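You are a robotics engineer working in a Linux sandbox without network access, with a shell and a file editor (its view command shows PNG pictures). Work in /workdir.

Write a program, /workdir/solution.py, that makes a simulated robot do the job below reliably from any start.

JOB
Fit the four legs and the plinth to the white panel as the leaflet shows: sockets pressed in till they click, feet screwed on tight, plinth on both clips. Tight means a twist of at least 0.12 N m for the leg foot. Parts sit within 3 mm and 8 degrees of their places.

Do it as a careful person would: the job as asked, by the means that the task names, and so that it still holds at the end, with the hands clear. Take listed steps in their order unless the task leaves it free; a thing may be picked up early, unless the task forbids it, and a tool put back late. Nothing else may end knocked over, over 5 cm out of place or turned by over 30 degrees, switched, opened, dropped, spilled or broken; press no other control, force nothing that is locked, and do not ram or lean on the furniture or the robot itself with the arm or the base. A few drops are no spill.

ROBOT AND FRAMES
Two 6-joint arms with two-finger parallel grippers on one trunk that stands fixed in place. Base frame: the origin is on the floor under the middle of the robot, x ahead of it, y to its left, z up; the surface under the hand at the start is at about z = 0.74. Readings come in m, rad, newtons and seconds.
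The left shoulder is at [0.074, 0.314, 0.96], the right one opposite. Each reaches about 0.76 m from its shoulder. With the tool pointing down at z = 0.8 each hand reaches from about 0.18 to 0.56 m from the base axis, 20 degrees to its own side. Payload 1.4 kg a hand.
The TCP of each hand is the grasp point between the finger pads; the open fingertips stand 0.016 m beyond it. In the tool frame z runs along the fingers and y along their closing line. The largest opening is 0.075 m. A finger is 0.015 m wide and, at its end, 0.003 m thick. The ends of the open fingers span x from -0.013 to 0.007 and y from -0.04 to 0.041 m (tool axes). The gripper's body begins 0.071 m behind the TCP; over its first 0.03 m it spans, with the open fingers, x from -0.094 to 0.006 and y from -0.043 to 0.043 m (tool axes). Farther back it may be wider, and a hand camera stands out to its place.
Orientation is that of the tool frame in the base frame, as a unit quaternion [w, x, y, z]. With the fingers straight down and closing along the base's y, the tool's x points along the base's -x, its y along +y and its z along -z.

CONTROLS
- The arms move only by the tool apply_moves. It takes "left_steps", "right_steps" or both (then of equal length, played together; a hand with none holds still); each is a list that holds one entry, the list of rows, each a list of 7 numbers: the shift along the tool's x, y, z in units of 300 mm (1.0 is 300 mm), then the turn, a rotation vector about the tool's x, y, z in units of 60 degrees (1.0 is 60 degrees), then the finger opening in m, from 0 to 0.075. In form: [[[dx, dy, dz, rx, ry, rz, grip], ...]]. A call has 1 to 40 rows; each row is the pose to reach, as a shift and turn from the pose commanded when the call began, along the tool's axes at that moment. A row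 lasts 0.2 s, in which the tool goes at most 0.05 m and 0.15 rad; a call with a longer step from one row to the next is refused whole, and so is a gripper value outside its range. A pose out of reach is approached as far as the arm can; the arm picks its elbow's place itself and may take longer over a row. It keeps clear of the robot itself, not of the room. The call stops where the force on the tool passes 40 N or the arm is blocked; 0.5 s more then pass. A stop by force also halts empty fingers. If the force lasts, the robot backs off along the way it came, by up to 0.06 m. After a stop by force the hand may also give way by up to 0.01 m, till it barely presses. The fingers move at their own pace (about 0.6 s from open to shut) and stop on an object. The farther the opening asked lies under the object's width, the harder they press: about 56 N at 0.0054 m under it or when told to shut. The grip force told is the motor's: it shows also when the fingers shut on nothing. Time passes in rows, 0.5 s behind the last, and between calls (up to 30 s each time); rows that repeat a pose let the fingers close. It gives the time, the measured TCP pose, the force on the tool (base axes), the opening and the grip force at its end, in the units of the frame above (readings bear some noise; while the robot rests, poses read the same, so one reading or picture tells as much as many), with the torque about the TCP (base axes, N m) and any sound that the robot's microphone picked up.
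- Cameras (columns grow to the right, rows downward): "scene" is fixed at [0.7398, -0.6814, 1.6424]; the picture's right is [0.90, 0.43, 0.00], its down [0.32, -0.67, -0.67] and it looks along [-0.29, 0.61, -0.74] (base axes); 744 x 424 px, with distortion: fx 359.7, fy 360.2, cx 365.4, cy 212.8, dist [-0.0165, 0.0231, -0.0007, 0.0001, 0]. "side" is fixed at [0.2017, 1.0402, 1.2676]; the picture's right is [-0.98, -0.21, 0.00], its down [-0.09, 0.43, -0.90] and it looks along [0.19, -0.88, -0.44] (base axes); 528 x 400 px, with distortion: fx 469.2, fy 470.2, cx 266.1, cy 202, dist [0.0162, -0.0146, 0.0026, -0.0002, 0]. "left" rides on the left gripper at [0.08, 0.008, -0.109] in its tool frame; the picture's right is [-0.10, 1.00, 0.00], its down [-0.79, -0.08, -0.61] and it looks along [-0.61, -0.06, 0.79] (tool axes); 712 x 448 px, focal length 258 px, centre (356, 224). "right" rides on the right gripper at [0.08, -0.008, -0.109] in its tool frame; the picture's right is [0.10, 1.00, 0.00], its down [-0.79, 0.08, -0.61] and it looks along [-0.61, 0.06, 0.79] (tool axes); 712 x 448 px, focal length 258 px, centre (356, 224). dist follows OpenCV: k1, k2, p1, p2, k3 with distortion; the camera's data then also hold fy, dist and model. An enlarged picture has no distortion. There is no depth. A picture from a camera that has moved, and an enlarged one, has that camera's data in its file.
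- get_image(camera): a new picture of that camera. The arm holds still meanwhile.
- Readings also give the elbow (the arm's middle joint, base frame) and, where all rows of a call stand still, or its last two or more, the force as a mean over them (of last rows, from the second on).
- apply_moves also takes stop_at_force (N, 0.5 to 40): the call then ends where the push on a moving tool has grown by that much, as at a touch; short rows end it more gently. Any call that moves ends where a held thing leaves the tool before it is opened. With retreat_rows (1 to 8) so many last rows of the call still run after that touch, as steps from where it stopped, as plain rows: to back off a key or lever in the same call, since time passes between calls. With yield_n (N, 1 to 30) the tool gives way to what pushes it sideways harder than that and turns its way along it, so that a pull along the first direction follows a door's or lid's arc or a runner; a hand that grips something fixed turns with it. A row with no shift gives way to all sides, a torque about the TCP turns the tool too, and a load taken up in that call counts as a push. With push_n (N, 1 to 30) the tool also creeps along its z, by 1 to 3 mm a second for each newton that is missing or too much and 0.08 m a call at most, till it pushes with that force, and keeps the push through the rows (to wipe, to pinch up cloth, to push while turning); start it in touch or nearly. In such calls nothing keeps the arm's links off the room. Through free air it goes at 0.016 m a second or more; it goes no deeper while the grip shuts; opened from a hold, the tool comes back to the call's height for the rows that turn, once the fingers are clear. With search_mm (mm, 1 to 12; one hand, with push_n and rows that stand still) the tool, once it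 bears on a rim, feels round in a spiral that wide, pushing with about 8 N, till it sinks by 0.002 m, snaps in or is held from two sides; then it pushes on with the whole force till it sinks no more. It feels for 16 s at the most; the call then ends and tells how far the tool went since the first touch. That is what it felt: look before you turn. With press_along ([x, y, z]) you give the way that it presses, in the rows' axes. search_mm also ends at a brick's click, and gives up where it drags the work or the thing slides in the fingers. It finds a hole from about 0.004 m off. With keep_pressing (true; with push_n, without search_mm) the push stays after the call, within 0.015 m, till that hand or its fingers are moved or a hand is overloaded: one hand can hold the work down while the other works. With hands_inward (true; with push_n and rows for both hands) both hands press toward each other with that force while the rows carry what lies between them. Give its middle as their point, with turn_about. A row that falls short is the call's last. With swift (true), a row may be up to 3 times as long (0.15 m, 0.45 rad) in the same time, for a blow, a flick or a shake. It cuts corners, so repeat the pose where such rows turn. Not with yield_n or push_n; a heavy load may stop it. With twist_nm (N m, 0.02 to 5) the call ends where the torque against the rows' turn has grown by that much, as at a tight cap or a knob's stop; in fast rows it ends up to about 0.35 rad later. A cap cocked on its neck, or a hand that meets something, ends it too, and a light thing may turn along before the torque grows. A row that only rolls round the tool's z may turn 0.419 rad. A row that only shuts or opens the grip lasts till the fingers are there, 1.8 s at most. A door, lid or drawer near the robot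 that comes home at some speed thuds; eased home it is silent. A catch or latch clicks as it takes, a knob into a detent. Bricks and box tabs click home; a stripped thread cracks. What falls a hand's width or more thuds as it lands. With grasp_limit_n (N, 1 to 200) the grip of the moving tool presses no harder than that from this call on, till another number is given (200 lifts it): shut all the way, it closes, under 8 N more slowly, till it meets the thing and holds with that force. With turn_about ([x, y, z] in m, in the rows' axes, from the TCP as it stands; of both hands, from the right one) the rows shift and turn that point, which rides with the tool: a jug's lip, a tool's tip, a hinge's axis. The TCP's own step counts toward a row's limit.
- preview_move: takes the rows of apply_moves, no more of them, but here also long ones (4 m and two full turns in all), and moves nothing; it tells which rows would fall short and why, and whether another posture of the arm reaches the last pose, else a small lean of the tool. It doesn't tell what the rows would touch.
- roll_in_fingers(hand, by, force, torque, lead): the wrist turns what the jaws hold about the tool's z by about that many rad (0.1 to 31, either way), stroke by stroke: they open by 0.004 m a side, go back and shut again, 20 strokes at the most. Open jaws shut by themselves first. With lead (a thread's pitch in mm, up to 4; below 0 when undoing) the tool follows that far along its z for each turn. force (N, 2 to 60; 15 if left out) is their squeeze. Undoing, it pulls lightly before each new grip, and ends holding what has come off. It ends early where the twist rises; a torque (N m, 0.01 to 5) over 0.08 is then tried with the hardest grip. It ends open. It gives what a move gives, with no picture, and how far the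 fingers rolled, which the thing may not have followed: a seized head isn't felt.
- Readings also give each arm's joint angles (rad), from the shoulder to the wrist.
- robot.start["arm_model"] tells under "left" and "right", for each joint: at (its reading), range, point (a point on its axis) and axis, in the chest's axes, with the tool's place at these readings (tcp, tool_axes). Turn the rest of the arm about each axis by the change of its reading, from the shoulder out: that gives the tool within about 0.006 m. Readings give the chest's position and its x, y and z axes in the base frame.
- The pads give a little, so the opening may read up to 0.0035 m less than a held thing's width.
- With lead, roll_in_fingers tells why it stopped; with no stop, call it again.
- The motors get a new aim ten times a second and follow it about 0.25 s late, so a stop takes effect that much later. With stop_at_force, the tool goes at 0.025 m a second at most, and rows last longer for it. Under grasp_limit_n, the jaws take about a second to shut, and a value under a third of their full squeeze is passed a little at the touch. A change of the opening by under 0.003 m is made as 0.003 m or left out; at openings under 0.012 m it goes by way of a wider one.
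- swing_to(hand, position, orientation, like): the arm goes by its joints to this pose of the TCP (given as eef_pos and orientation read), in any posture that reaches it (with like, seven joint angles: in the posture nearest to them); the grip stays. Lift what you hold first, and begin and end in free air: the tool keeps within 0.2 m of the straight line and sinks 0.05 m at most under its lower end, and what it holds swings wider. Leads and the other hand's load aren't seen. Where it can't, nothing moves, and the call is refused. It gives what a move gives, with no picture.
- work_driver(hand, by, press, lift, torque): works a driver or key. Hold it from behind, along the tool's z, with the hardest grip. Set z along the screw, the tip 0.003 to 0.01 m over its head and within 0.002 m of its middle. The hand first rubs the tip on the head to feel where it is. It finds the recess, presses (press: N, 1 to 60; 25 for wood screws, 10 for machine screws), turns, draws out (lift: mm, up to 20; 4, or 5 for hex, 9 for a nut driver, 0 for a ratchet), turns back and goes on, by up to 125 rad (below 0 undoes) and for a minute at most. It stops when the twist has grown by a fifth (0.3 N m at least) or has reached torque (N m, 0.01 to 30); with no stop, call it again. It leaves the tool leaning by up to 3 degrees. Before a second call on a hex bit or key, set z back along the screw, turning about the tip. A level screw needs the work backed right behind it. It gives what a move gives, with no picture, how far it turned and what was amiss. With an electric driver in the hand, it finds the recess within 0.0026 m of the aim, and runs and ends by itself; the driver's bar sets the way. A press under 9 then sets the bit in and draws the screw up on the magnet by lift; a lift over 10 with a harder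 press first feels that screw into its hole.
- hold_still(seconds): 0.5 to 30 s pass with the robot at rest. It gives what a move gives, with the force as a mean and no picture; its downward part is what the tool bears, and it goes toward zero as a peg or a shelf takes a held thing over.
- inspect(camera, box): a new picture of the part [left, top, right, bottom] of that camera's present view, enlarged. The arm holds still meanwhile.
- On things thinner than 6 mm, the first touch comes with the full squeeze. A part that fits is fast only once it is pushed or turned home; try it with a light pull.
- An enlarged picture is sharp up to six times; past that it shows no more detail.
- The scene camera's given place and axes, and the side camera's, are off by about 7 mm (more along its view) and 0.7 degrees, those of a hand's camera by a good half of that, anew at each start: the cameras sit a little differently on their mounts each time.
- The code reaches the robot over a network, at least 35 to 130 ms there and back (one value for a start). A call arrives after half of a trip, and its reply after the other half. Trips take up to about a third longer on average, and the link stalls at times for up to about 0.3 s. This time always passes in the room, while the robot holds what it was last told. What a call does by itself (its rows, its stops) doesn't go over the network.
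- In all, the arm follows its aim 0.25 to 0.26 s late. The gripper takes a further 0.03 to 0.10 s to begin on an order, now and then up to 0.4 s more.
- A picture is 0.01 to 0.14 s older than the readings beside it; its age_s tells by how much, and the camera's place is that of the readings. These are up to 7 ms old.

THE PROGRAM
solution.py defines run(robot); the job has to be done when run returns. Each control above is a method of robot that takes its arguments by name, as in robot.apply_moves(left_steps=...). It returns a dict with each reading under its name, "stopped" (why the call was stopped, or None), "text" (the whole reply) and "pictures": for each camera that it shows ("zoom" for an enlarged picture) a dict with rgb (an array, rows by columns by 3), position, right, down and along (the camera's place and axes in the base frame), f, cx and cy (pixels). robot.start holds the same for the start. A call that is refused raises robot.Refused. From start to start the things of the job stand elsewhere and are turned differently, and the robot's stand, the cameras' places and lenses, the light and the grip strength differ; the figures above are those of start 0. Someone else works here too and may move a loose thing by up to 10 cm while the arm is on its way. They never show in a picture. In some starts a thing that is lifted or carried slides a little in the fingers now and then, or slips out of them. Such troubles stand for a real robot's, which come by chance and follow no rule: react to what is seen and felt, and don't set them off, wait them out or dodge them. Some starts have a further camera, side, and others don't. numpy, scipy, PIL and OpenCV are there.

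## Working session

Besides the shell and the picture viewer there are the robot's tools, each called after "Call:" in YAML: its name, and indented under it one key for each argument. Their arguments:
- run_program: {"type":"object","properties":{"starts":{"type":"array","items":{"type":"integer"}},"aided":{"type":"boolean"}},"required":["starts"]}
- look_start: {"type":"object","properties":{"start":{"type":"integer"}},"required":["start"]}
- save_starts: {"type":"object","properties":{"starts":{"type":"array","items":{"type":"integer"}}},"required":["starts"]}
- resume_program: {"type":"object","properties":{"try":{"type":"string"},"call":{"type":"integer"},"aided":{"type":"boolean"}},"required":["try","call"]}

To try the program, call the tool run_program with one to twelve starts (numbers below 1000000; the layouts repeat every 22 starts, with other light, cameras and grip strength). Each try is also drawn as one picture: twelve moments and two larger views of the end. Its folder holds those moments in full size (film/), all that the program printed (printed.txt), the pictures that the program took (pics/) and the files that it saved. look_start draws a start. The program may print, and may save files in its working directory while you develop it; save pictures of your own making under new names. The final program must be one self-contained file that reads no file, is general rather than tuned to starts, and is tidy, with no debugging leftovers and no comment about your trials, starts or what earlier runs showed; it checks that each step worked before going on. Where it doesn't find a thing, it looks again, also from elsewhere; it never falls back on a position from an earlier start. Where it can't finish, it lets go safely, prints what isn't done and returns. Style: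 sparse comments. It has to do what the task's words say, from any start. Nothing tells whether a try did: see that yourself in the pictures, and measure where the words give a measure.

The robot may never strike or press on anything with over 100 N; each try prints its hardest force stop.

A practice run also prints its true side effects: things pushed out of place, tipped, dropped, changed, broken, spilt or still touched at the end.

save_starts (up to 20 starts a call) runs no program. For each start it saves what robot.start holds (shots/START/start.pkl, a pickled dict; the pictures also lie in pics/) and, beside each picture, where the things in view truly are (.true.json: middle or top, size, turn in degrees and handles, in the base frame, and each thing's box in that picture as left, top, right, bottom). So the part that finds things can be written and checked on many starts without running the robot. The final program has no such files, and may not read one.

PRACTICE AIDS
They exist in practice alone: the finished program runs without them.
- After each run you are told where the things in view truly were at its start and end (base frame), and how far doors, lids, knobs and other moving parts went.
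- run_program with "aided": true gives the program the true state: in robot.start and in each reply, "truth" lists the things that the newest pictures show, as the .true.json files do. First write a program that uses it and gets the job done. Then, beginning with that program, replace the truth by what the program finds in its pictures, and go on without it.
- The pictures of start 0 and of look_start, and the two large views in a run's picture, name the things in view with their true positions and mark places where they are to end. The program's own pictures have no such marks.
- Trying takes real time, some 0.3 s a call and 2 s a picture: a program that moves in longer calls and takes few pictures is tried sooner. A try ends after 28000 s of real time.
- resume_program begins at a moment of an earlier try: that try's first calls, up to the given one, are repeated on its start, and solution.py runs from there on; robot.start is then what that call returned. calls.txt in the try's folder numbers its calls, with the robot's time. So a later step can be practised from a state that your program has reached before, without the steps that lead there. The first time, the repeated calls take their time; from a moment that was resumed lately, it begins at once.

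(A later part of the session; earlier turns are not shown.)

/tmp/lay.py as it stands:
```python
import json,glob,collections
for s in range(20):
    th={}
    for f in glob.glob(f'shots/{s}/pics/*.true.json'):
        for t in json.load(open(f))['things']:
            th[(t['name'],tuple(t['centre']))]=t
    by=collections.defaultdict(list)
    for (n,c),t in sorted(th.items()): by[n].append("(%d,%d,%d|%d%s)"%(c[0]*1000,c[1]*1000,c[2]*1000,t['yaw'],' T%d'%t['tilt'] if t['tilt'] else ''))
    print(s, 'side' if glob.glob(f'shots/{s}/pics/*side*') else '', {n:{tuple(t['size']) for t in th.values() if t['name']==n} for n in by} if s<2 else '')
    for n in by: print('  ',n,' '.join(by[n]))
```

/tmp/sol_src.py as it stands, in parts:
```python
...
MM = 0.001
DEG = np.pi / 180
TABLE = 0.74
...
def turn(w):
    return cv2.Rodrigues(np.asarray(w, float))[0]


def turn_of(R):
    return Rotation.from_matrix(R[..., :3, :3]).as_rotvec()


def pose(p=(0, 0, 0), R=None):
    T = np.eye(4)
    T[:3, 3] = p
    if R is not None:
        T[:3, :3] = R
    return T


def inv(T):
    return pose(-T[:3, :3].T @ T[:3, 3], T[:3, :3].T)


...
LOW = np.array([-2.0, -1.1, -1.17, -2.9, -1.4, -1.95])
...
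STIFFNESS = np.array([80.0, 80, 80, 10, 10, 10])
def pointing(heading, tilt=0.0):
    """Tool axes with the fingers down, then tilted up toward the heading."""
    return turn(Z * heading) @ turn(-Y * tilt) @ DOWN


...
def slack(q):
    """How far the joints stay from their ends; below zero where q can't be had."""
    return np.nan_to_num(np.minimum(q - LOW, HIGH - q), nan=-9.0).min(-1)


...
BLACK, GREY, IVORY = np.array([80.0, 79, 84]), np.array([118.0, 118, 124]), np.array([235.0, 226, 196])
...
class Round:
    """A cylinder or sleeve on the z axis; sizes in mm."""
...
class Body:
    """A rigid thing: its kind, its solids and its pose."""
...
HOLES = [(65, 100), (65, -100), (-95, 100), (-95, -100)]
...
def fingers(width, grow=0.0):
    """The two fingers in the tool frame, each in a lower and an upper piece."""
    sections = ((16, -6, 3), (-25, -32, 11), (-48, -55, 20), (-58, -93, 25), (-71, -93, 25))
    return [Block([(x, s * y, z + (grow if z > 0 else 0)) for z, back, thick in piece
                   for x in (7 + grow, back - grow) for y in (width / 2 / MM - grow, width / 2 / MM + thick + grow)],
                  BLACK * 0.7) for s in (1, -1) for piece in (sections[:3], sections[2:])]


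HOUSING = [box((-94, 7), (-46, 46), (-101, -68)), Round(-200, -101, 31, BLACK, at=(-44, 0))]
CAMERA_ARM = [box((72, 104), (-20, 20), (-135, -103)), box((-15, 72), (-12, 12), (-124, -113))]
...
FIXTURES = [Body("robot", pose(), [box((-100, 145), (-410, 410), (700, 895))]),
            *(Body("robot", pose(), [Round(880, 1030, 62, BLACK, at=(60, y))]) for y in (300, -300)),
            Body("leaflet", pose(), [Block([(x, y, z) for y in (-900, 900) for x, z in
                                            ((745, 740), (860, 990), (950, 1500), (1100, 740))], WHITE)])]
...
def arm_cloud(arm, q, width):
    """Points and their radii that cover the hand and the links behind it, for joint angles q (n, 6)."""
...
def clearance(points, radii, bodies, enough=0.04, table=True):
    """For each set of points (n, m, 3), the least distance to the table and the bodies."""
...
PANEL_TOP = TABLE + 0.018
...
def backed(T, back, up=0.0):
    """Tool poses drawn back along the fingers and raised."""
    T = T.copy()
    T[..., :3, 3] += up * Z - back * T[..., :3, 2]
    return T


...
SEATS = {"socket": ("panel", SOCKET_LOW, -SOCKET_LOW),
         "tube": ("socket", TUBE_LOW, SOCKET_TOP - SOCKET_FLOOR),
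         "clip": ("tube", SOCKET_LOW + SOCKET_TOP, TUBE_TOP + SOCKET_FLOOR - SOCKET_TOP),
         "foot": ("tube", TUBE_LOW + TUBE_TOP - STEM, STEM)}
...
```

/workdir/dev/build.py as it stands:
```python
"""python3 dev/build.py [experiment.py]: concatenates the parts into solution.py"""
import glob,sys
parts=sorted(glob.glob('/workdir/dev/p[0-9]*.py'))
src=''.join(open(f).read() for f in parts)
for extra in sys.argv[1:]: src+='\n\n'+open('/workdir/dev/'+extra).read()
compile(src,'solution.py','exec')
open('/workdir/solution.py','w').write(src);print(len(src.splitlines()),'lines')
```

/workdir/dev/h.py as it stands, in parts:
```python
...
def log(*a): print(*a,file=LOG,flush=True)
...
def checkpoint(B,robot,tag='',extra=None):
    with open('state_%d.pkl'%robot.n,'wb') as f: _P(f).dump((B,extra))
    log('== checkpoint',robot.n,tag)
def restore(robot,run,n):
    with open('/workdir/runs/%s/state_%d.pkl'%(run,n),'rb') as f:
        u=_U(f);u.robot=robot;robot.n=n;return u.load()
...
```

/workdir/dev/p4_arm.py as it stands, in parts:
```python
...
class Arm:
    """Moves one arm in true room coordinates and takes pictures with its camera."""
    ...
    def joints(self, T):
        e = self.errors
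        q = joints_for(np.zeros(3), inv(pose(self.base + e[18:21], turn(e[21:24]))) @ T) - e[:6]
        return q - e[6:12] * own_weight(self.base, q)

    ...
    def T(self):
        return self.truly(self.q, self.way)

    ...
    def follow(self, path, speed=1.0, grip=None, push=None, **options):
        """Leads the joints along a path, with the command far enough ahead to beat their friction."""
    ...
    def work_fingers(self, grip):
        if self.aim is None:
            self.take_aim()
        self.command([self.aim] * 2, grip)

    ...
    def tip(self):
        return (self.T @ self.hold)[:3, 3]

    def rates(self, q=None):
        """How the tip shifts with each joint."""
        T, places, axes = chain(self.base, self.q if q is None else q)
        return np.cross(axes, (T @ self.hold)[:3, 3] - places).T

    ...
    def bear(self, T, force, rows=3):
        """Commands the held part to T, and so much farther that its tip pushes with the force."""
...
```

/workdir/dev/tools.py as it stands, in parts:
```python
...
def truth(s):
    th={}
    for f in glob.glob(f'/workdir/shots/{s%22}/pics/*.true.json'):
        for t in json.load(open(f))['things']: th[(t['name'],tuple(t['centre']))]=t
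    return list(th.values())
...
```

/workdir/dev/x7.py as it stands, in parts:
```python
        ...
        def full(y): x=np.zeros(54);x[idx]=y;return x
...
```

```bash
cd /workdir/dev; cat > e8.py <<'E'
def truths(robot,at,tag=''):
    robot.get_image(camera='scene');out=[]
    for t in robot.truth:
        c=t.get('centre')
        if c is not None and np.hypot(c[0]-at[0],c[1]-at[1])<0.03: out.append('%s %s y%.0f t%d'%(t['name'],c,t['yaw'],t['tilt']))
    log('   T',tag,' | '.join(sorted(out)))
    return {t['name']:t for t in robot.truth if np.hypot(t['centre'][0]-at[0],t['centre'][1]-at[1])<0.03}
def run2(robot):
    B,home=restore(robot,'027_start3',378);arm=[a for a in B.arms if a.held][0]
    at=home[:3,3]
    def about(a,z): return pose([*at[:2],z],turn(Z*a*DEG)@home[:3,:3])@inv(arm.hold)
    now=0;z=at[2]+0.0105
    for F in (8,8,12,12,16,16,20,20,20,20,20,20,20,20,20,20,25,25,30):
        arm.bear(about(now,z)@arm.hold,-F*Z)
        log('F',F,'pressed',(arm.tip-at)*1e3,arm.force,arm.reply[arm.side+'_torque'])
        arm.follow(arm.joints(np.array([about(a,arm.tip[2]) for a in np.linspace(now,-45,10)[1:]])),0.8,push=-F*Z)
        log('turned',(arm.tip-at)*1e3,arm.force,arm.reply[arm.side+'_torque'],arm.width,'lag',(arm.aim-arm.q)*1e3)
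        arm.bear(arm.T@arm.hold,0*Z);t=truths(robot,at,'turned');log('relaxed',(arm.tip-at)*1e3)
        z=at[2]+0.0105+t['foot']['centre'][2]-0.898
        arm.work_fingers(0.063)
        arm.follow(arm.joints(np.array([about(a,z) for a in np.linspace(-45,45,10)[1:]])),1.0)
        arm.work_fingers(0.0);now=45;log('back',(arm.tip-at)*1e3,arm.width)
        checkpoint(B,robot,'stroke',(home,z))
E
cd ..; python3 dev/build.py h.py e8.py
```

```text
1634 lines
```

Call:
resume_program:
  try: "027_start3"
  call: 378
  aided: true

```text
start 3: the program ran to its end; ended at 508 s after 4 calls; force stops 0; side effects: lg foot0 is still touched; picture: runs/028_start3/film.png
truly, at the start (base frame, m): leg tube middle [0.367, 0.498, 0.803], turned 76.0 degrees; leg tube middle [0.538, 0.553, 0.803], turned -91.0 degrees; leg tube middle [0.558, 0.332, 0.803], turned 159.0 degrees; leg tube middle [0.435, 0.505, 0.803], turned -42.0 degrees; plinth clip middle [0.622, 0.422, 0.748], turned 1.0 degrees; plinth clip middle [0.537, 0.405, 0.748], turned -128.0 degrees; plinth board middle [0.495, -0.309, 0.82], turned 175.0 degrees; leg socket middle [0.293, 0.571, 0.76], turned 16.0 degrees; leg socket middle [0.299, 0.324, 0.761], turned 38.0 degrees; leg socket middle [0.444, 0.414, 0.767], turned -90.0 degrees; leg socket middle [0.3, 0.408, 0.761], turned 172.0 degrees; leg foot middle [0.338, -0.126, 0.762], turned -115.0 degrees; leg foot middle [0.547, -0.414, 0.762], turned -106.0 degrees; leg foot middle [0.337, -0.213, 0.762], turned -71.0 degrees; leg foot middle [0.636, -0.115, 0.762], turned -154.0 degrees; end unit floor middle [0.46, 0.1, 0.749], turned -90.0 degrees
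truly, at the end (base frame, m): leg tube middle [0.525, 0.2, 0.825], turned 37.0 degrees; leg tube middle [0.538, 0.553, 0.803], turned -91.0 degrees; leg tube middle [0.366, 0.001, 0.825], turned -100.0 degrees; leg tube middle [0.525, 0.0, 0.825], turned -103.0 degrees; plinth clip middle [0.622, 0.422, 0.748], turned 1.0 degrees; plinth clip middle [0.537, 0.405, 0.748], turned -128.0 degrees; plinth board middle [0.495, -0.309, 0.82], turned 175.0 degrees; leg socket middle [0.525, -0.001, 0.768], turned -65.0 degrees; leg socket middle [0.365, 0.0, 0.768], turned -56.0 degrees; leg socket middle [0.525, 0.199, 0.767], turned -119.0 degrees; leg socket middle [0.365, 0.2, 0.768], turned 151.0 degrees; leg foot middle [0.366, 0.002, 0.898], turned -161.0 degrees; leg foot middle [0.547, -0.414, 0.762], turned -106.0 degrees; leg foot middle [0.337, -0.213, 0.762], turned -71.0 degrees; leg foot middle [0.636, -0.115, 0.762], turned -154.0 degrees; end unit floor middle [0.46, 0.1, 0.749], turned -90.0 degrees
Traceback (most recent call last):
  File "solution.py", line 1594, in run
    try: run2(Logged(robot))
         ~~~~^^^^^^^^^^^^^^^
  File "solution.py", line 1630, in run2
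    z=at[2]+0.0105+t['foot']['centre'][2]-0.898
                   ~^^^^^^^^
KeyError: 'foot'

F 8 pressed [-0.7833  2.1879  8.4845] [-0.4 -0.3  9.1] [0.08, 0.0, 0.0]
turned [2.0971 0.5503 8.647 ] [-5.5  2.2  7.4] [0.06, -0.11, 0.12] 0.0511 lag [ 0.2383 52.4836 21.7908 42.3512 10.3766 -9.4127]
   T turned leg foot [0.366, 0.002, 0.898] y-161 t1 | leg socket [0.365, 0.0, 0.768] y-56 t1 | leg tube [0.366, 0.001, 0.825] y-100 t1
relaxed [ 1.5064 -1.3168 10.3402]
```

```bash
cd /workdir/dev; sed -i "s/t\['foot'\]/t['leg foot']/" e8.py; cd ..; python3 dev/build.py h.py e8.py
```

```text
1634 lines
```

Call:
resume_program:
  try: "027_start3"
  call: 378
  aided: true

```text
start 3: the program ran to its end; ended at 792 s after 170 calls; force stops 0; side effects: lg foot0 is still touched; picture: runs/029_start3/film.png
truly, at the start (base frame, m): leg tube middle [0.367, 0.498, 0.803], turned 76.0 degrees; leg tube middle [0.538, 0.553, 0.803], turned -91.0 degrees; leg tube middle [0.558, 0.332, 0.803], turned 159.0 degrees; leg tube middle [0.435, 0.505, 0.803], turned -42.0 degrees; plinth clip middle [0.622, 0.422, 0.748], turned 1.0 degrees; plinth clip middle [0.537, 0.405, 0.748], turned -128.0 degrees; plinth board middle [0.495, -0.309, 0.82], turned 175.0 degrees; leg socket middle [0.293, 0.571, 0.76], turned 16.0 degrees; leg socket middle [0.299, 0.324, 0.761], turned 38.0 degrees; leg socket middle [0.444, 0.414, 0.767], turned -90.0 degrees; leg socket middle [0.3, 0.408, 0.761], turned 172.0 degrees; leg foot middle [0.338, -0.126, 0.762], turned -115.0 degrees; leg foot middle [0.547, -0.414, 0.762], turned -106.0 degrees; leg foot middle [0.337, -0.213, 0.762], turned -71.0 degrees; leg foot middle [0.636, -0.115, 0.762], turned -154.0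 degrees; end unit floor middle [0.46, 0.1, 0.749], turned -90.0 degrees
truly, at the end (base frame, m): leg tube middle [0.525, 0.2, 0.825], turned 37.0 degrees; leg tube middle [0.538, 0.553, 0.803], turned -91.0 degrees; leg tube middle [0.365, 0.0, 0.825], turned 37.0 degrees; leg tube middle [0.525, 0.0, 0.825], turned -103.0 degrees; plinth clip middle [0.622, 0.422, 0.748], turned 1.0 degrees; plinth clip middle [0.537, 0.405, 0.748], turned -128.0 degrees; plinth board middle [0.495, -0.309, 0.82], turned 175.0 degrees; leg socket middle [0.525, -0.001, 0.767], turned -65.0 degrees; leg socket middle [0.365, 0.0, 0.767], turned -59.0 degrees; leg socket middle [0.525, 0.199, 0.767], turned -119.0 degrees; leg socket middle [0.365, 0.2, 0.768], turned 151.0 degrees; leg foot middle [0.366, 0.0, 0.886], turned 24.0 degrees; leg foot middle [0.547, -0.414, 0.762], turned -106.0 degrees; leg foot middle [0.337, -0.213, 0.762], turned -71.0 degrees; leg foot middle [0.636, -0.115, 0.762], turned -154.0 degrees; end unit floor middle [0.46, 0.099, 0.749], turned -90.0 degrees
```

```bash
cd /workdir/runs/029_start3; grep -v '^trim\|^==' log.txt | cut -c1-200 | sed 's/leg //g' | sed -E 's/([0-9]\.[0-9])[0-9]{3} /\1 /g' | head -120
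```

```text
F 8 pressed [-0.5  2.3  8.4877] [ 0.4 -1.3  9.5] [0.1, 0.02, 0.01]
turned [1.9 0.5 8.7458] [-4.9  1.8  7.6] [0.05, -0.08, 0.13] 0.0 lag [ 1.5 53.1 21.3 42.1  8.4 -7.5811]
   T turned foot [0.366, 0.002, 0.898] y-161 t1 | socket [0.365, 0.0, 0.768] y-56 t1 | tube [0.366, 0.001, 0.825] y-100 t1
relaxed [ 1.3 -1.7 10.027 ]
back [ 2.5  0.5 10.024 ] 0.0511
F 8 pressed [1.0 0.9 8.0006] [-1.8  1.6  8.8] [-0.13, -0.02, 0.0]
turned [ 1.3 -1.4  7.3224] [-7.4  3.7  6.6] [-0.05, -0.03, 0.18] 0.0 lag [  2.1  46.3  27.0  41.2  15.9 -10.2963]
   T turned foot [0.366, -0.001, 0.897] y109 t0 | socket [0.365, 0.0, 0.768] y-56 t0 | tube [0.365, -0.001, 0.825] y-105 t0
relaxed [ 0.5 -3.6  8.8124]
back [2.2 0.7 9.2159] 0.0511
F 12 pressed [-0.0  0.7  6.5777] [ 2.4 -3.1 14.8] [0.03, 0.04, 0.08]
turned [ 1.327  -0.3  5.7291] [-4.7  3.  10.2] [-0.07, 0.0, 0.07] 0.0 lag [ 0.4 66.8 41.3 56.7 29.163  -6.4698]
   T turned foot [0.366, -0.001, 0.896] y19 t0 | socket [0.365, 0.0, 0.768] y-56 t0 | tube [0.366, -0.001, 0.825] y-109 t0
relaxed [ 1.36   -2.8  8.0246]
back [ 1.6 -0.4  8.1998] 0.0511
F 12 pressed [0.2 0.7 5.8717] [ 0.3 -1.9 12.7] [0.01, -0.07, 0.06]
turned [ 0.4 -0.3  5.0195] [-4.7  2.6 11.2] [-0.02, -0.05, 0.13] 0.0 lag [  2.9  68.1  39.9  56.5  25.9 -11.3178]
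   T turned foot [0.365, -0.001, 0.896] y-71 t0 | socket [0.365, 0.0, 0.768] y-57 t0 | tube [0.365, -0.001, 0.825] y-113 t0
relaxed [-0.3 -3.3  7.5145]
back [ 1.9 -0.587   7.31  ] 0.0511
F 16 pressed [-0.1  1.7  3.8869] [ 0.5 -1.4 17.1] [0.07, -0.11, 0.06]
turned [0.333  0.2 3.1171] [-3.   1.4 15.6] [-0.03, -0.02, 0.15] 0.0 lag [  1.1  85.5  59.6  68.3  40.6 -11.6694]
   T turned foot [0.366, 0.0, 0.895] y-161 t0 | socket [0.365, 0.0, 0.767] y-57 t0 | tube [0.366, -0.001, 0.825] y-117 t0
relaxed [ 0.1 -3.6  6.3083]
back [1.7 0.0 7.0208] 0.0511
F 16 pressed [-0.2  2.0  3.8005] [ 1.  -2.3 17.4] [0.05, -0.07, 0.03]
turned [0.4 0.8 2.7156] [-3.6  2.9 14.7] [-0.04, -0.08, 0.1] 0.0 lag [ 2.227  84.8 60.2 65.9 36.6 -7.426 ]
   T turned foot [0.366, -0.001, 0.894] y109 t0 | socket [0.365, 0.0, 0.767] y-57 t0 | tube [0.366, -0.001, 0.825] y-121 t0
relaxed [ 0.5 -2.8  5.8173]
back [1.0 0.1 6.0024] 0.0511
F 20 pressed [-2.3  3.7  1.4064] [ 0.7 -1.3 19.4] [0.01, -0.1, 0.02]
turned [0.1 1.8 1.0346] [-3.   1.4 19.8] [-0.06, -0.08, 0.12] 0.0 lag [  0.4 111.1  68.5  87.4  49.4 -11.7866]
   T turned foot [0.366, -0.001, 0.893] y20 t0 | socket [0.365, 0.0, 0.767] y-57 t0 | tube [0.366, -0.001, 0.825] y-124 t0
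relaxed [ 0.4 -2.0  4.6596]
back [1.5 0.2 4.7149] 0.0511
F 20 pressed [-1.4  2.7  0.3869] [-0.4  0.9 19.6] [-0.05, -0.11, -0.01]
turned [ 0.2  1.5 -0.4709] [-3.7  0.6 19.3] [-0.04, -0.12, 0.1] 0.0 lag [ -0.003  107.301   72.3  84.9  51.8  -9.716 ]
   T turned foot [0.366, -0.001, 0.893] y-70 t0 | socket [0.365, 0.0, 0.767] y-57 t0 | tube [0.366, -0.001, 0.825] y-128 t0
relaxed [ 0.5 -3.0  3.0396]
back [1.9 0.0 5.4113] 0.0511
F 20 pressed [-3.0  3.4 -0.4002] [ 2.6 -2.5 20.8] [0.04, -0.05, 0.0]
turned [0.6 1.1 0.1194] [-3.1  2.3 19.8] [-0.03, -0.12, 0.11] 0.0 lag [ -0.6 103.7  83.453   74.9  53.3 -10.2918]
   T turned foot [0.366, -0.001, 0.892] y-160 t0 | socket [0.365, 0.0, 0.767] y-57 t0 | tube [0.366, -0.001, 0.825] y-131 t0
relaxed [ 0.7 -3.5  3.7274]
back [1.9 0.5 4.3217] 0.0511
F 20 pressed [-1.5  3.5 -0.7045] [-0.4  0.8 21. ] [-0.02, -0.06, 0.03]
turned [-0.3  0.3 -0.6817] [-0.2  0.1 19.2] [-0.12, -0.02, -0.04] 0.0 lag [  1.0 106.4  76.8  80.784   55.7  -8.3555]
   T turned foot [0.366, 0.0, 0.891] y110 t0 | socket [0.365, 0.0, 0.767] y-57 t0 | tube [0.366, 0.0, 0.825] y-135 t0
relaxed [ 0.89   -3.3  3.0321]
back [1.0 0.1 2.5059] 0.0511
F 20 pressed [-2.6  3.6 -2.6933] [ 0.7 -1.2 20.8] [-0.02, -0.07, 0.03]
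turned [ 0.2  1.6 -2.674 ] [-2.7  1.1 20.9] [-0.06, -0.09, 0.11] 0.0 lag [  1.0 106.3  77.83    78.3  48.9 -10.0983]
   T turned foot [0.366, -0.001, 0.891] y21 t0 | socket [0.365, 0.0, 0.767] y-57 t0 | tube [0.366, -0.001, 0.825] y-139 t0
relaxed [ 0.5 -2.9  1.1219]
back [ 1.5 -0.0  3.722 ] 0.0511
F 20 pressed [-3.109   1.5 -0.9301] [ 1.4 -0.5 19.1] [0.02, -0.12, -0.07]
turned [-0.3  1.6 -1.4654] [-4.9  2.1 19.5] [-0.07, -0.08, 0.13] 0.0 lag [  1.7 111.8  66.7  88.298   49.4 -10.2107]
   T turned foot [0.365, -0.001, 0.89] y-69 t0 | socket [0.365, 0.0, 0.767] y-57 t0 | tube [0.366, -0.001, 0.825] y-142 t0
relaxed [-0.2 -3.0  2.517 ]
back [ 2.0 -0.7  3.2168] 0.0511
F 20 pressed [-1.4  3.3 -2.1804] [-0.1 -2.  19.8] [-0.03, -0.14, 0.02]
turned [-0.6  0.9 -1.871 ] [-1.5  0.7 20.3] [0.01, -0.06, 0.13] 0.0 lag [  2.4 111.8  69.9  85.1  51.676   -9.6924]
   T turned foot [0.365, -0.001, 0.889] y-159 t0 | socket [0.365, 0.0, 0.767] y-57 t0 | tube [0.365, -0.001, 0.825] y-146 t0
relaxed [-0.592  -3.7  1.6391]
back [ 1.1 -0.7  0.7262] 0.0511
F 20 pressed [-1.4  2.3 -3.4033] [-1.9  1.6 19.5] [-0.09, -0.12, -0.05]
turned [-0.6  1.2 -4.2711] [-2.3  1.8 19.6] [-0.07, -0.11, 0.1] 0.0 lag [  1.9 109.5  68.9  87.4  50.4 -16.2011]
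   T turned foot [0.365, -0.001, 0.888] y111 t0 | socket [0.365, 0.0, 0.767] y-57 t0 | tube [0.365, -0.001, 0.825] y-149 t0
relaxed [-0.8 -3.0 -0.0795]
back [ 1.7 -0.7  0.2214] 0.0511
F 20 pressed [-2.1  3.1 -5.2797] [ 0.9 -1.4 21.7] [0.05, -0.05, 0.04]
turned [-0.2  0.9 -5.1726] [-3.6  1.  20.4] [-0.02, -0.09, 0.11] 0.0 lag [  3.0 108.6  74.2  82.2  48.9 -11.1652]
   T turned foot [0.366, -0.001, 0.888] y21 t0 | socket [0.365, 0.0, 0.767] y-57 t0 | tube [0.366, -0.001, 0.825] y-153 t0
relaxed [ 0.6 -3.5 -0.8702]
back [1.0 0.1 0.73  ] 0.0511
F 20 pressed [-2.0  4.1 -4.5618] [-0.4 -0.2 20.8] [0.07, -0.07, 0.03]
turned [ 0.4  1.866  -4.3653] [-2.7  0.7 19.6] [-0.05, -0.07, 0.1] 0.0 lag [ -1.8 105.8  78.8  76.8  53.6  -9.136 ]
   T turned foot [0.366, 0.0, 0.887] y-68 t0 | socket [0.365, 0.0, 0.767] y-57 t0 | tube [0.365, 0.0, 0.825] y-156 t0
relaxed [ 0.137  -2.4 -0.5736]
back [1.8 0.4 0.137 ] 0.0511
F 25 pressed [-3.0  4.7 -6.9638] [ 1.3 -1.5 25.7] [0.06, -0.08, -0.01]
turned [ -2.4   3.2 -11.4836] [-2.6  0.2 22.9] [-0.11, -0.11, 0.08] 0.0 lag [  4.2 127.6  85.6 106.3  59.8 -20.8008]
   T turned foot [0.366, -0.001, 0.886] y-158 t0 | socket [0.365, 0.0, 0.767] y-58 t0 | tube [0.366, -0.001, 0.825] y-161 t0
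relaxed [ 0.4 -3.8 -1.8509]
back [ 1.2 -0.1 -0.962 ] 0.0511
F 25 pressed [-3.2  5.4 -9.2944] [-0.3  0.1 23.7] [-0.04, -0.21, 0.13]
turned [ -2.5   3.8 -11.8723] [-2.7  1.5 23.6] [-0.14, -0.11, 0.16] 0.0 lag [ -0.0 130.1  89.0  99.9  65.6 -25.9557]
   T turned foot [0.366, -0.001, 0.886] y113 t0 | socket [0.365, 0.0, 0.767] y-58 t0 | tube [0.366, -0.001, 0.825] y122 t0
relaxed [-0.0 -3.308  -2.0381]
back [ 1.787  -0.283  -2.1694] 0.0507
F 30 pressed [ -3.5   5.921  -13.2674] [ 1.7 -3.  28.5] [-0.03, -0.23, 0.06]
turned [ -2.8   3.1 -14.1622] [-4.4  1.2 29.4] [-0.11, -0.13, 0.14] 0.0 lag [ -0.8 159.678  106.6 123.4  86.2 -27.8749]
   T turned foot [0.366, -0.001, 0.886] y24 t0 | socket [0.365, 0.0, 0.767] y-59 t0 | tube [0.366, -0.001, 0.825] y37 t0
relaxed [ 0.8 -4.17   -3.6058]
back [ 1.8 -0.4 -1.8732] 0.0507
```

```bash
cd /workdir/dev; grep '==' ../runs/029_start3/log.txt | tail -4; cat > e8.py <<'E'
def truths(robot,at,tag=''):
    robot.get_image(camera='scene')
    t={t['name']:t for t in robot.truth if np.hypot(t['centre'][0]-at[0],t['centre'][1]-at[1])<0.03}
    log('   T',tag,'z',t['leg foot']['centre'][2],'foot',t['leg foot']['yaw'],'tube',t['leg tube']['yaw'],'socket',t['leg socket']['yaw'],'rel',(t['leg foot']['yaw']-t['leg tube']['yaw']+180)%360-180)
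    return t
def run2(robot):
    B,(home,z)=restore(robot,'029_start3',521);arm=[a for a in B.arms if a.held][0]
    at=home[:3,3]
    def about(a,z): return pose([*at[:2],z],turn(Z*a*DEG)@home[:3,:3])@inv(arm.hold)
    z=at[2]-0.001
    truths(robot,at,'begin')
    for F,tw in ((10,.08),(8,0),(12,0),(16,0),(20,0),(25,0),(30,0),(30,.12),(30,.15),(30,.18),(30,.21),(30,.24),(35,0),(35,.2),(35,.23)):
        arm.bear(about(45,z)@arm.hold,-F*Z)
        q0=arm.q.copy();lag0=arm.aim-arm.q
        st=arm.follow(arm.joints(np.array([about(a,arm.tip[2]) for a in np.linspace(45,-15 if F!=8 else -45,10)[1:]])),0.6,push=-F*Z,**({'twist_nm':tw} if tw else {}))
        log('F',F,tw,'turned',((arm.tip-at)*1e3).round(1),arm.force,arm.reply[arm.side+'_torque'],'lag',None if st else ((arm.aim-arm.q-arm.rates().T@(-F*Z)/STIFFNESS)*1e3).round(0),'dq6',((arm.q-q0)[5]/DEG).round(0))
        arm.bear(arm.T@arm.hold,0*Z);t=truths(robot,at,'turned')
        arm.work_fingers(0.063)
        a0=turn_of((arm.T@arm.hold)[:3,:3]@home[:3,:3].T)[2]/DEG
        arm.follow(arm.joints(np.array([about(a,z) for a in np.linspace(a0,45,10)[1:]])),1.0)
        arm.work_fingers(0.0)
E
cd ..; python3 dev/build.py h.py e8.py
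```

```text
== checkpoint 521 stroke
== checkpoint 530 stroke
== checkpoint 539 stroke
== checkpoint 548 stroke
1632 lines
```

Call:
resume_program:
  try: "029_start3"
  call: 521
  aided: true

```text
start 3: the program ran to its end; ended at 927 s after 89 calls; force stops 0; side effects: lg foot0 is still touched; picture: runs/030_start3/film.png
truly, at the start (base frame, m): leg tube middle [0.367, 0.498, 0.803], turned 76.0 degrees; leg tube middle [0.538, 0.553, 0.803], turned -91.0 degrees; leg tube middle [0.558, 0.332, 0.803], turned 159.0 degrees; leg tube middle [0.435, 0.505, 0.803], turned -42.0 degrees; plinth clip middle [0.622, 0.422, 0.748], turned 1.0 degrees; plinth clip middle [0.537, 0.405, 0.748], turned -128.0 degrees; plinth board middle [0.495, -0.309, 0.82], turned 175.0 degrees; leg socket middle [0.293, 0.571, 0.76], turned 16.0 degrees; leg socket middle [0.299, 0.324, 0.761], turned 38.0 degrees; leg socket middle [0.444, 0.414, 0.767], turned -90.0 degrees; leg socket middle [0.3, 0.408, 0.761], turned 172.0 degrees; leg foot middle [0.338, -0.126, 0.762], turned -115.0 degrees; leg foot middle [0.547, -0.414, 0.762], turned -106.0 degrees; leg foot middle [0.337, -0.213, 0.762], turned -71.0 degrees; leg foot middle [0.636, -0.115, 0.762], turned -154.0 degrees; end unit floor middle [0.46, 0.1, 0.749], turned -90.0 degrees
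truly, at the end (base frame, m): leg tube middle [0.525, 0.199, 0.825], turned 37.0 degrees; leg tube middle [0.538, 0.553, 0.803], turned -91.0 degrees; leg tube middle [0.366, -0.001, 0.825], turned -123.0 degrees; leg tube middle [0.525, 0.0, 0.825], turned -103.0 degrees; plinth clip middle [0.622, 0.422, 0.748], turned 1.0 degrees; plinth clip middle [0.537, 0.405, 0.748], turned -128.0 degrees; plinth board middle [0.495, -0.309, 0.82], turned 175.0 degrees; leg socket middle [0.525, -0.001, 0.767], turned -65.0 degrees; leg socket middle [0.365, 0.0, 0.767], turned -67.0 degrees; leg socket middle [0.526, 0.199, 0.767], turned -119.0 degrees; leg socket middle [0.366, 0.2, 0.768], turned 151.0 degrees; leg foot middle [0.367, 0.0, 0.886], turned -141.0 degrees; leg foot middle [0.547, -0.414, 0.762], turned -106.0 degrees; leg foot middle [0.337, -0.213, 0.762], turned -71.0 degrees; leg foot middle [0.636, -0.115, 0.762], turned -154.0 degrees; end unit floor middle [0.46, 0.099, 0.749], turned -90.0 degrees
Traceback (most recent call last):
  File "solution.py", line 1594, in run
    try: run2(Logged(robot))
         ~~~~^^^^^^^^^^^^^^^
  File "solution.py", line 1626, in run2
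    st=arm.follow(arm.joints(np.array([about(a,arm.tip[2]) for a in np.linspace(45,-15 if F!=8 else -45,10)[1:]])),0.6,push=-F*Z,**({'twist_nm':tw} if tw else {}))
  File "solution.py", line 679, in follow
    raise Trouble(f"the {self.side} arm was stopped: {stopped}")
<run_path>.Trouble: the left arm was stopped: stopped in row 16 (left hand): the arm was blocked; the commanded pose is now the measured one

[-0.17, -0.23, 0.16] lag [  2.  11.   0.   0. -18. -26.] dq6 -59.0
   T turned z 0.886 foot -33.0 tube -20.0 socket -65.0 rel -13.0
  #603 t914 apply_moves {'twist_nm': 0.24} 
F 30 0.24 turned [ -4.9   5.5 -13.6] [-2.5  1.9 30.4] [-0.12, -0.18, 0.18] lag [  3.  15.  -5.   3. -17. -27.] dq6 -59.0
   T turned z 0.886 foot -92.0 tube -79.0 socket -66.0 rel -13.0
  #610 t927 apply_moves  stops so far: 1 | stopped in row 16 (left hand): the arm was blocked; the commanded pose is now the measured one
```

```bash
cd /workdir/runs/030_start3; cut -c1-220 log.txt | head -70
```

```text
   T begin z 0.887 foot -68.0 tube -156.0 socket -57.0 rel 88.0
  #524 t754 apply_moves {'twist_nm': 0.08} 
F 10 0.08 turned [ 1.2 -0.4 -3. ] [-3.1  1.1  9.6] [-0.03, -0.04, 0.1] lag [-0.  7. -2.  0. -8. -8.] dq6 -60.0
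   T turned z 0.887 foot -128.0 tube -163.0 socket -58.0 rel 35.0
F 8 0 turned [ 0.9 -0.4 -2.8] [-4.4  2.5  7. ] [-0.01, 0.02, 0.11] lag [ -1.   9.  -6.   5.  -6. -10.] dq6 -91.0
   T turned z 0.886 foot 142.0 tube 137.0 socket -58.0 rel 5.0
F 12 0 turned [ 0.9  0.5 -3.5] [-2.   1.4 11.7] [0.0, -0.11, 0.12] lag [ -3.  10.  -6.   2.  -7. -10.] dq6 -60.0
   T turned z 0.886 foot 82.0 tube 79.0 socket -58.0 rel 3.0
F 16 0 turned [ 0.1  2.1 -5.6] [-2.9  1.1 15.9] [-0.01, -0.14, 0.18] lag [ -1.   3.   6.  -8. -12. -12.] dq6 -60.0
   T turned z 0.886 foot 22.0 tube 23.0 socket -58.0 rel -1.0
F 20 0 turned [-1.8  1.7 -6.1] [-1.1  0.5 19.5] [-0.06, -0.11, 0.14] lag [  0.   6.   4.  -6. -12. -23.] dq6 -59.0
   T turned z 0.886 foot -37.0 tube -33.0 socket -59.0 rel -4.0
F 25 0 turned [ -2.8   5.6 -12.7] [-0.7 -0.9 24.6] [-0.06, -0.14, 0.2] lag [ -1.   3.   3.  -2. -14. -16.] dq6 -60.0
   T turned z 0.886 foot -96.0 tube -88.0 socket -59.0 rel -8.0
F 30 0 turned [ -4.3   5.1 -13. ] [-5.8  1.9 29. ] [-0.16, -0.2, 0.26] lag [  1.  11.  -1.   2. -14. -24.] dq6 -59.0
   T turned z 0.886 foot -156.0 tube -145.0 socket -60.0 rel -11.0
  #575 t850 apply_moves {'twist_nm': 0.12} 
F 30 0.12 turned [ -3.9   5.3 -13.4] [-2.8  1.  29.1] [-0.2, -0.14, 0.2] lag [  0.  13.  -5.   3. -14. -22.] dq6 -59.0
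   T turned z 0.886 foot 145.0 tube 156.0 socket -61.0 rel -11.0
  #582 t866 apply_moves {'twist_nm': 0.15} 
F 30 0.15 turned [ -3.8   4.7 -13.2] [-6.3  3.2 28.4] [-0.15, -0.16, 0.2] lag [ -0.  10.  -3.   3. -13. -23.] dq6 -59.0
   T turned z 0.886 foot 86.0 tube 97.0 socket -62.0 rel -11.0
  #589 t882 apply_moves {'twist_nm': 0.18} 
F 30 0.18 turned [ -3.4   4.2 -13.5] [-0.9 -0.6 30.2] [-0.16, -0.17, 0.16] lag [  4.   8.   1.   0. -15. -21.] dq6 -59.0
   T turned z 0.886 foot 27.0 tube 38.0 socket -64.0 rel -11.0
  #596 t899 apply_moves {'twist_nm': 0.21} 
F 30 0.21 turned [ -3.4   6.2 -13.6] [-1.8  1.2 29.4] [-0.17, -0.23, 0.16] lag [  2.  11.   0.   0. -18. -26.] dq6 -59.0
   T turned z 0.886 foot -33.0 tube -20.0 socket -65.0 rel -13.0
  #603 t914 apply_moves {'twist_nm': 0.24} 
F 30 0.24 turned [ -4.9   5.5 -13.6] [-2.5  1.9 30.4] [-0.12, -0.18, 0.18] lag [  3.  15.  -5.   3. -17. -27.] dq6 -59.0
   T turned z 0.886 foot -92.0 tube -79.0 socket -66.0 rel -13.0
  #610 t927 apply_moves  stops so far: 1 | stopped in row 16 (left hand): the arm was blocked; the commanded pose is now the measured one
```

```bash
cd /workdir/dev; cat x21.py | head -50; cat lay.py | head -30; python3 - <<'E'
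exec(open('tools.py').read())
for s in range(20):
    t=truth(s)
    print(s,[(x['name'][:6],x['centre'][:2],x['yaw']) for x in t if x['name'] in('end unit floor','plinth board','foot block')])
E
```

```text
from tools import *
class Rb: pass
r=Rb();r.start=pickle.load(open('../shots/2/start.pkl','rb'));A=[Arm(r,'left'),Arm(r,'right')]
import collections
print(collections.Counter((x['centre'][0],x['centre'][1]) for s in range(20) for x in truth(s) if 'end unit' in x['name']))
for px in (.41,.46):
  for py in (-.1,0,.1):
    out=[]
    for off in (0,30,60,90,120):
        ok=[]
        for hd in (90,-90):
          for tilt in range(-70,75,5):
            T=pose([px+.1086,py-off*MM,.758+.127],pointing(hd*DEG,tilt*DEG))
            if slack(A[1].joints(np.array([T,backed(T,0,.035),nudged(T,[.012,0,.035])]))).min()>.03: ok.append((hd,tilt))
        out.append('%d:'%off+' '.join('%d[%d..%d]'%(h,min(t for a,t in ok if a==h),max(t for a,t in ok if a==h)) for h in (90,-90) if any(a==h for a,t in ok)))
    print(px,py,' | '.join(out))
import json,glob,numpy as np,cv2
ims=[]
for s in range(20):
    th={}
    for f in glob.glob(f'shots/{s}/pics/*.true.json'):
        for t in json.load(open(f))['things']: th[(t['name'],tuple(t['centre']))]=t
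    im=np.full((250,480,3),255,'uint8');S=350
    P=lambda x,y:(int(240-y*S),int(290-x*S))
    for t in th.values():
        x,y,z=t['centre'];n=t['name']
        if n in('leg tube','leg socket','leg foot','plinth clip'):
            c={'leg tube':(0,0,0),'leg socket':(255,0,0),'leg foot':(128,128,128),'plinth clip':(0,160,255)}[n]
            cv2.circle(im,P(x,y),int(t['size'][0]/2*S),c,-1 if not t['tilt'] else 2)
        else:
            a=np.radians(t['yaw']);R=np.array([[np.cos(a),-np.sin(a)],[np.sin(a),np.cos(a)]])
            pts=[P(*(np.array([x,y])+R@[i*t['size'][0]/2,j*t['size'][1]/2])) for i,j in((1,1),(1,-1),(-1,-1),(-1,1))]
            cv2.polylines(im,[np.array(pts)],True,(0,140,0) if 'plinth b' in n else (60,60,160),1)
    for sy in(1,-1): cv2.circle(im,P(.06,.3*sy),int(.47*S),(200,200,200),1)
    cv2.putText(im,str(s),(5,20),0,.6,(0,0,255),2);cv2.rectangle(im,(0,0),(479,249),(0,0,0))
    ims.append(im)
cv2.imwrite('/tmp/a.png',np.vstack([np.hstack(ims[i:i+4]) for i in range(0,20,4)]))
0 [('plinth', [0.483, -0.346], 176.0), ('foot b', [0.441, -0.199], -88.0)]
1 [('plinth', [0.51, -0.488], 167.0), ('end un', [0.46, -0.05], -90.0)]
2 [('plinth', [0.455, -0.43], -172.0), ('end un', [0.41, 0.0], -90.0)]
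3 [('plinth', [0.495, -0.309], 175.0), ('end un', [0.46, 0.1], -90.0)]
4 [('plinth', [0.415, -0.456], -180.0)]
5 [('plinth', [0.569, -0.392], 177.0), ('end un', [0.46, 0.0], -90.0)]
6 [('plinth', [0.486, -0.499], 165.0), ('end un', [0.41, -0.05], -90.0)]
7 [('plinth', [0.441, -0.384], 178.0)]
8 [('plinth', [0.502, -0.448], -179.0), ('end un', [0.46, -0.05], -90.0)]
9 [('plinth', [0.521, -0.52], 171.0), ('end un', [0.46, -0.1], -90.0)]
10 [('plinth', [0.486, -0.448], -177.0)]
11 [('plinth', [0.496, -0.395], -177.0)]
12 [('plinth', [0.434, -0.375], 176.0), ('foot b', [0.415, -0.215], -90.0)]
13 [('plinth', [0.439, -0.395], -162.0)]
14 [('plinth', [0.543, -0.483], -160.0), ('foot b', [0.415, -0.315], -90.0)]
15 [('plinth', [0.442, -0.525], -169.0), ('foot b', [0.415, -0.365], -90.0)]
16 [('plinth', [0.46, -0.351], 173.0)]
17 [('plinth', [0.587, -0.332], -155.0)]
18 [('plinth', [0.541, -0.424], 177.0), ('end un', [0.46, 0.0], -90.0)]
19 [('plinth', [0.482, -0.495], 175.0)]
```

```bash
cd /workdir/dev; cat > x23.py <<'E'
from tools import *
class Rb: pass
r=Rb();r.start=pickle.load(open('../shots/2/start.pkl','rb'));A=[Arm(r,'left'),Arm(r,'right')]
def room(arm,tools,width,bodies,ways):
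    q=arm.joints(np.array([backed(tools,*w) for w in ways]));ok=(slack(q).min(0)>0.05)&(q[...,2].min(0)>LOW[2]+0.2)
    out=np.full(ok.shape,-1.)
    if ok.any():
        q=q[:,ok];cloud=arm_cloud(arm,q.reshape(-1,6),width)
        out[ok]=clearance(*cloud,bodies,0.025).reshape(len(q),-1).min(0)
    return out
def obstacle(arm,T,width):
    q=arm.joints(T);points,radii=arm_cloud(arm,q[None],width)
    return [Body("arm",pose(p),[Round(-40,40,42,BLACK)]) for p in points[0][radii>0]]+[Body("arm",T,fingers(width)+HOUSING+CAMERA_ARM)]
H=[(t,h,hd) for t in (55,62,69,76,83) for h in (55,70,85,100) for hd in range(-100,101,10)]
HT=np.array([pose(Z*h*MM,pointing(hd*DEG,t*DEG))@pose(np.array([2,0,-8])*MM) for t,h,hd in H])
tilts=(0,10,20,30,40,50,60);heads=np.arange(-180,180,10)
FT=np.array([[pose(Z*38*MM,pointing(hd*DEG,t*DEG))@pose(np.array([2,0,-3])*MM) for hd in heads] for t in tilts])
for px in (.415,.46):
  for py in (-.1,0,.1):
    P=Body('panel',pose([px,py,PANEL_TOP]));things=[P];legs={}
    for hole in HOLES:
        legs[hole]={k:Body(k,P.T@pose(np.r_[hole,SEATS[k][1]]*MM)) for k in SEATS if k!='clip' or hole[0]>0};things+=legs[hole].values()
    pl=Body('plinth',pose([.47,py-.39,.748],turn(-Z*np.pi/2)));things+=[pl,Body('high block',pose([px-.02,py-.265,TABLE])),Body('block',pose([px-.02,py+.275,TABLE]))]
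    for hole in HOLES:
        t0=time.time();L=legs[hole];res=[]
        for holder,turner in (A,A[::-1]):
            T=L['tube'].T@HT;hr=room(holder,T,.052,[b for b in things if b is not L['tube']]+FIXTURES,[(0,0),(.025,0),(.05,0)])
            F=L['foot'].T@FT;fr=room(turner,F,.069,[b for b in things if b not in L.values()]+FIXTURES,[(0,0),(.03,0)])
            best=(-1,)
            ok=fr>0.005
            if ok.any():
              cloud=arm_cloud(turner,turner.joints(F[ok]),.069)
              for i in np.argsort(-hr)[:60]:
                if hr[i]<.004: break
                c=fr.copy();c[ok]=np.minimum(fr[ok],clearance(*cloud,obstacle(holder,T[i],.052),0.025))
                c=np.minimum(ndimage.minimum_filter1d(c,7,mode='wrap'),hr[i]);k=np.unravel_index(c.argmax(),c.shape)
                if c.max()>best[0]: best=(c.max(),H[i],tilts[k[0]],int(heads[k[1]]))
            res.append('%s holds: %.0f %s'%(holder.side[0],best[0]*1e3,best[1:]))
        print(px,py,hole,' | '.join(res),'%.1fs'%(time.time()-t0))
E
python3 x23.py
```

```text
0.415 -0.1 (65, 100) l holds: 5 ((76, 70, -100), 40, 70) | r holds: -2 ((76, 85, 70), 40, -70) 1.2s
0.415 -0.1 (65, -100) l holds: -4 ((76, 85, -70), 20, 70) | r holds: -5 ((69, 70, 80), 60, -60) 1.0s
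0.415 -0.1 (-95, 100) l holds: 1 ((69, 70, -100), 50, 80) | r holds: -3 ((69, 70, 70), 50, -100) 0.9s
0.415 -0.1 (-95, -100) l holds: 7 ((76, 70, -60), 0, -60) | r holds: -2 ((69, 55, 70), 50, -90) 0.6s
0.415 0 (65, 100) l holds: -1 ((76, 85, -90), 50, 70) | r holds: -2 ((83, 100, 30), 20, -60) 1.1s
0.415 0 (65, -100) l holds: -2 ((83, 100, -30), 20, 60) | r holds: -1 ((76, 85, 90), 50, -70) 1.1s
0.415 0 (-95, 100) l holds: 1 ((69, 70, -90), 50, 90) | r holds: -2 ((76, 85, 50), 30, -100) 0.8s
0.415 0 (-95, -100) l holds: -2 ((76, 85, -50), 30, 100) | r holds: 1 ((69, 70, 90), 50, -90) 0.8s
0.415 0.1 (65, 100) l holds: -5 ((69, 70, -80), 60, 60) | r holds: -4 ((76, 85, 70), 20, -70) 1.1s
0.415 0.1 (65, -100) l holds: -2 ((76, 85, -70), 40, 70) | r holds: 5 ((76, 70, 100), 40, -70) 1.3s
0.415 0.1 (-95, 100) l holds: -2 ((69, 55, -70), 50, 90) | r holds: 7 ((76, 70, 60), 0, 60) 0.6s
0.415 0.1 (-95, -100) l holds: -3 ((69, 70, -70), 50, 80) | r holds: 1 ((69, 70, 100), 50, -80) 0.9s
0.46 -0.1 (65, 100) l holds: 3 ((76, 70, -100), 40, 40) | r holds: -2 ((76, 85, 70), 60, -70) 1.1s
0.46 -0.1 (65, -100) l holds: -3 ((83, 100, -30), 30, 50) | r holds: -1000 () 0.9s
0.46 -0.1 (-95, 100) l holds: 3 ((76, 70, -70), 40, 70) | r holds: -1 ((69, 55, 60), 60, -90) 2.0s
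0.46 -0.1 (-95, -100) l holds: 7 ((76, 70, -40), 0, -40) | r holds: 3 ((76, 70, 70), 40, -70) 1.7s
0.46 0 (65, 100) l holds: -2 ((76, 85, -90), 50, 50) | r holds: -3 ((83, 100, 30), 30, -50) 1.0s
0.46 0 (65, -100) l holds: -3 ((83, 100, -30), 30, 50) | r holds: -2 ((76, 85, 90), 50, -50) 0.9s
0.46 0 (-95, 100) l holds: 3 ((76, 70, -70), 40, 70) | r holds: 7 ((76, 70, 50), 0, 50) 1.9s
0.46 0 (-95, -100) l holds: 7 ((76, 70, -50), 0, -50) | r holds: 3 ((76, 70, 70), 40, -90) 1.9s
0.46 0.1 (65, 100) l holds: -1000 () | r holds: -3 ((83, 100, 30), 30, -50) 0.9s
0.46 0.1 (65, -100) l holds: -2 ((76, 85, -70), 60, 70) | r holds: 3 ((76, 70, 100), 40, -60) 1.1s
0.46 0.1 (-95, 100) l holds: 3 ((76, 70, -70), 40, 70) | r holds: 7 ((76, 70, 40), 0, 40) 1.7s
0.46 0.1 (-95, -100) l holds: -1 ((69, 55, -60), 60, 90) | r holds: 3 ((76, 70, 70), 40, -90) 1.9s
```

```bash
cd /workdir/dev; python3 - <<'E'
s=open('x23.py').read()
s=s.replace("H=[(t,h,hd) for t in (55,62,69,76,83) for h in (55,70,85,100) for hd in range(-100,101,10)]","H=[(t,h,hd) for t in (-85,-75,-65,-55,-45,55,62,69,76,83,90) for h in (55,70,85,100,112) for hd in range(-180,180,10)]")
s=s.replace("tilts=(0,10,20,30,40,50,60)","tilts=(-60,-40,-20,0,15,30,45,60,75,85)")
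s=s.replace("[:60]","[:100]").replace("np.array([2,0,-8])","np.array([2,0,-10])").replace("np.array([2,0,-3])","np.array([2,0,-8])")
s=s.replace("[b for b in things if b is not L['tube']]","[b for b in things if b is not L['tube']]").replace("fr=room(turner,F,.069","fr=room(turner,F,.063").replace("turner.joints(F[ok]),.069","turner.joints(F[ok]),.063").replace("obstacle(holder,T[i],.052)","obstacle(holder,T[i],.034)")
s=s.replace("best=(c.max(),H[i],","best=(c.max(),H[i],'own %.0f'%(hr[i]*1e3),").replace("minimum_filter1d(c,7","minimum_filter1d(c,5")
open('x23.py','w').write(s)
E
python3 x23.py
```

```text
0.415 -0.1 (65, 100) l holds: 20 ((-55, 70, 80), 'own 20', 60, 50) | r holds: 6 ((-45, 70, -70), 'own 6', 45, -80) 1.8s
0.415 -0.1 (65, -100) l holds: 6 ((83, 100, -110), 'own 6', 45, 70) | r holds: 20 ((-55, 70, -90), 'own 20', 75, -50) 1.4s
0.415 -0.1 (-95, 100) l holds: 25 ((-65, 70, 60), 'own 25', 45, 50) | r holds: 15 ((-45, 70, -50), 'own 19', 60, -70) 1.9s
0.415 -0.1 (-95, -100) l holds: 14 ((-45, 55, 50), 'own 15', -40, -90) | r holds: 14 ((-55, 70, -100), 'own 23', 45, -100) 1.8s
0.415 0 (65, 100) l holds: 20 ((-55, 70, 90), 'own 20', 75, 50) | r holds: 10 ((69, 70, 110), 'own 10', 45, -70) 1.5s
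0.415 0 (65, -100) l holds: 10 ((69, 70, -110), 'own 10', 45, 70) | r holds: 20 ((-55, 70, -90), 'own 20', 75, -50) 1.5s
0.415 0 (-95, 100) l holds: 22 ((-65, 70, 70), 'own 25', 45, 50) | r holds: 17 ((-45, 70, -60), 'own 20', 60, -70) 2.1s
0.415 0 (-95, -100) l holds: 17 ((-45, 70, 60), 'own 20', 60, 70) | r holds: 19 ((-65, 70, -80), 'own 19', 30, -80) 2.1s
0.415 0.1 (65, 100) l holds: 20 ((-55, 70, 90), 'own 20', 75, 50) | r holds: 6 ((83, 100, 110), 'own 6', 45, -70) 1.5s
0.415 0.1 (65, -100) l holds: 6 ((-45, 70, 70), 'own 6', 45, 60) | r holds: 20 ((-55, 70, -80), 'own 20', 60, -50) 2.0s
0.415 0.1 (-95, 100) l holds: 18 ((-75, 85, 100), 'own 18', 30, 50) | r holds: 14 ((-45, 55, -50), 'own 15', -40, 90) 1.9s
0.415 0.1 (-95, -100) l holds: 15 ((-45, 70, 50), 'own 19', 60, 70) | r holds: 20 ((-55, 70, -50), 'own 23', 45, -50) 2.1s
0.46 -0.1 (65, 100) l holds: 20 ((-55, 70, 80), 'own 20', 60, 50) | r holds: -0 ((69, 70, 70), 'own 14', 60, -80) 1.7s
0.46 -0.1 (65, -100) l holds: -2 ((76, 85, -70), 'own 8', 45, 50) | r holds: 20 ((-55, 70, -90), 'own 20', 75, -50) 1.4s
0.46 -0.1 (-95, 100) l holds: 25 ((-65, 70, 60), 'own 25', 45, 50) | r holds: 17 ((-45, 70, -50), 'own 17', 60, -50) 3.1s
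0.46 -0.1 (-95, -100) l holds: 12 ((69, 70, -120), 'own 14', 60, 60) | r holds: 23 ((-55, 70, -80), 'own 23', 85, -50) 2.6s
0.46 0 (65, 100) l holds: 20 ((-55, 70, 90), 'own 20', 75, 50) | r holds: -1 ((76, 85, 70), 'own 8', 45, -70) 1.5s
0.46 0 (65, -100) l holds: -1 ((76, 85, -70), 'own 8', 45, 70) | r holds: 20 ((-55, 70, -90), 'own 20', 75, -50) 1.5s
0.46 0 (-95, 100) l holds: 25 ((-65, 70, 90), 'own 25', 75, 40) | r holds: 18 ((-45, 70, -60), 'own 20', 60, -60) 3.1s
0.46 0 (-95, -100) l holds: 18 ((-45, 70, 60), 'own 20', 60, 60) | r holds: 23 ((-55, 70, -70), 'own 23', 60, -50) 3.0s
0.46 0.1 (65, 100) l holds: 20 ((-55, 70, 90), 'own 20', 75, 50) | r holds: -2 ((76, 85, 70), 'own 8', 45, -60) 1.4s
0.46 0.1 (65, -100) l holds: -0 ((69, 70, -70), 'own 14', 60, 80) | r holds: 20 ((-55, 70, -80), 'own 20', 60, -50) 1.7s
0.46 0.1 (-95, 100) l holds: 25 ((-65, 70, 90), 'own 25', 75, 40) | r holds: 12 ((69, 70, 120), 'own 14', 60, -60) 2.5s
0.46 0.1 (-95, -100) l holds: 17 ((-45, 70, 50), 'own 17', 60, 50) | r holds: 23 ((-55, 70, -60), 'own 23', 60, -50) 2.9s
```

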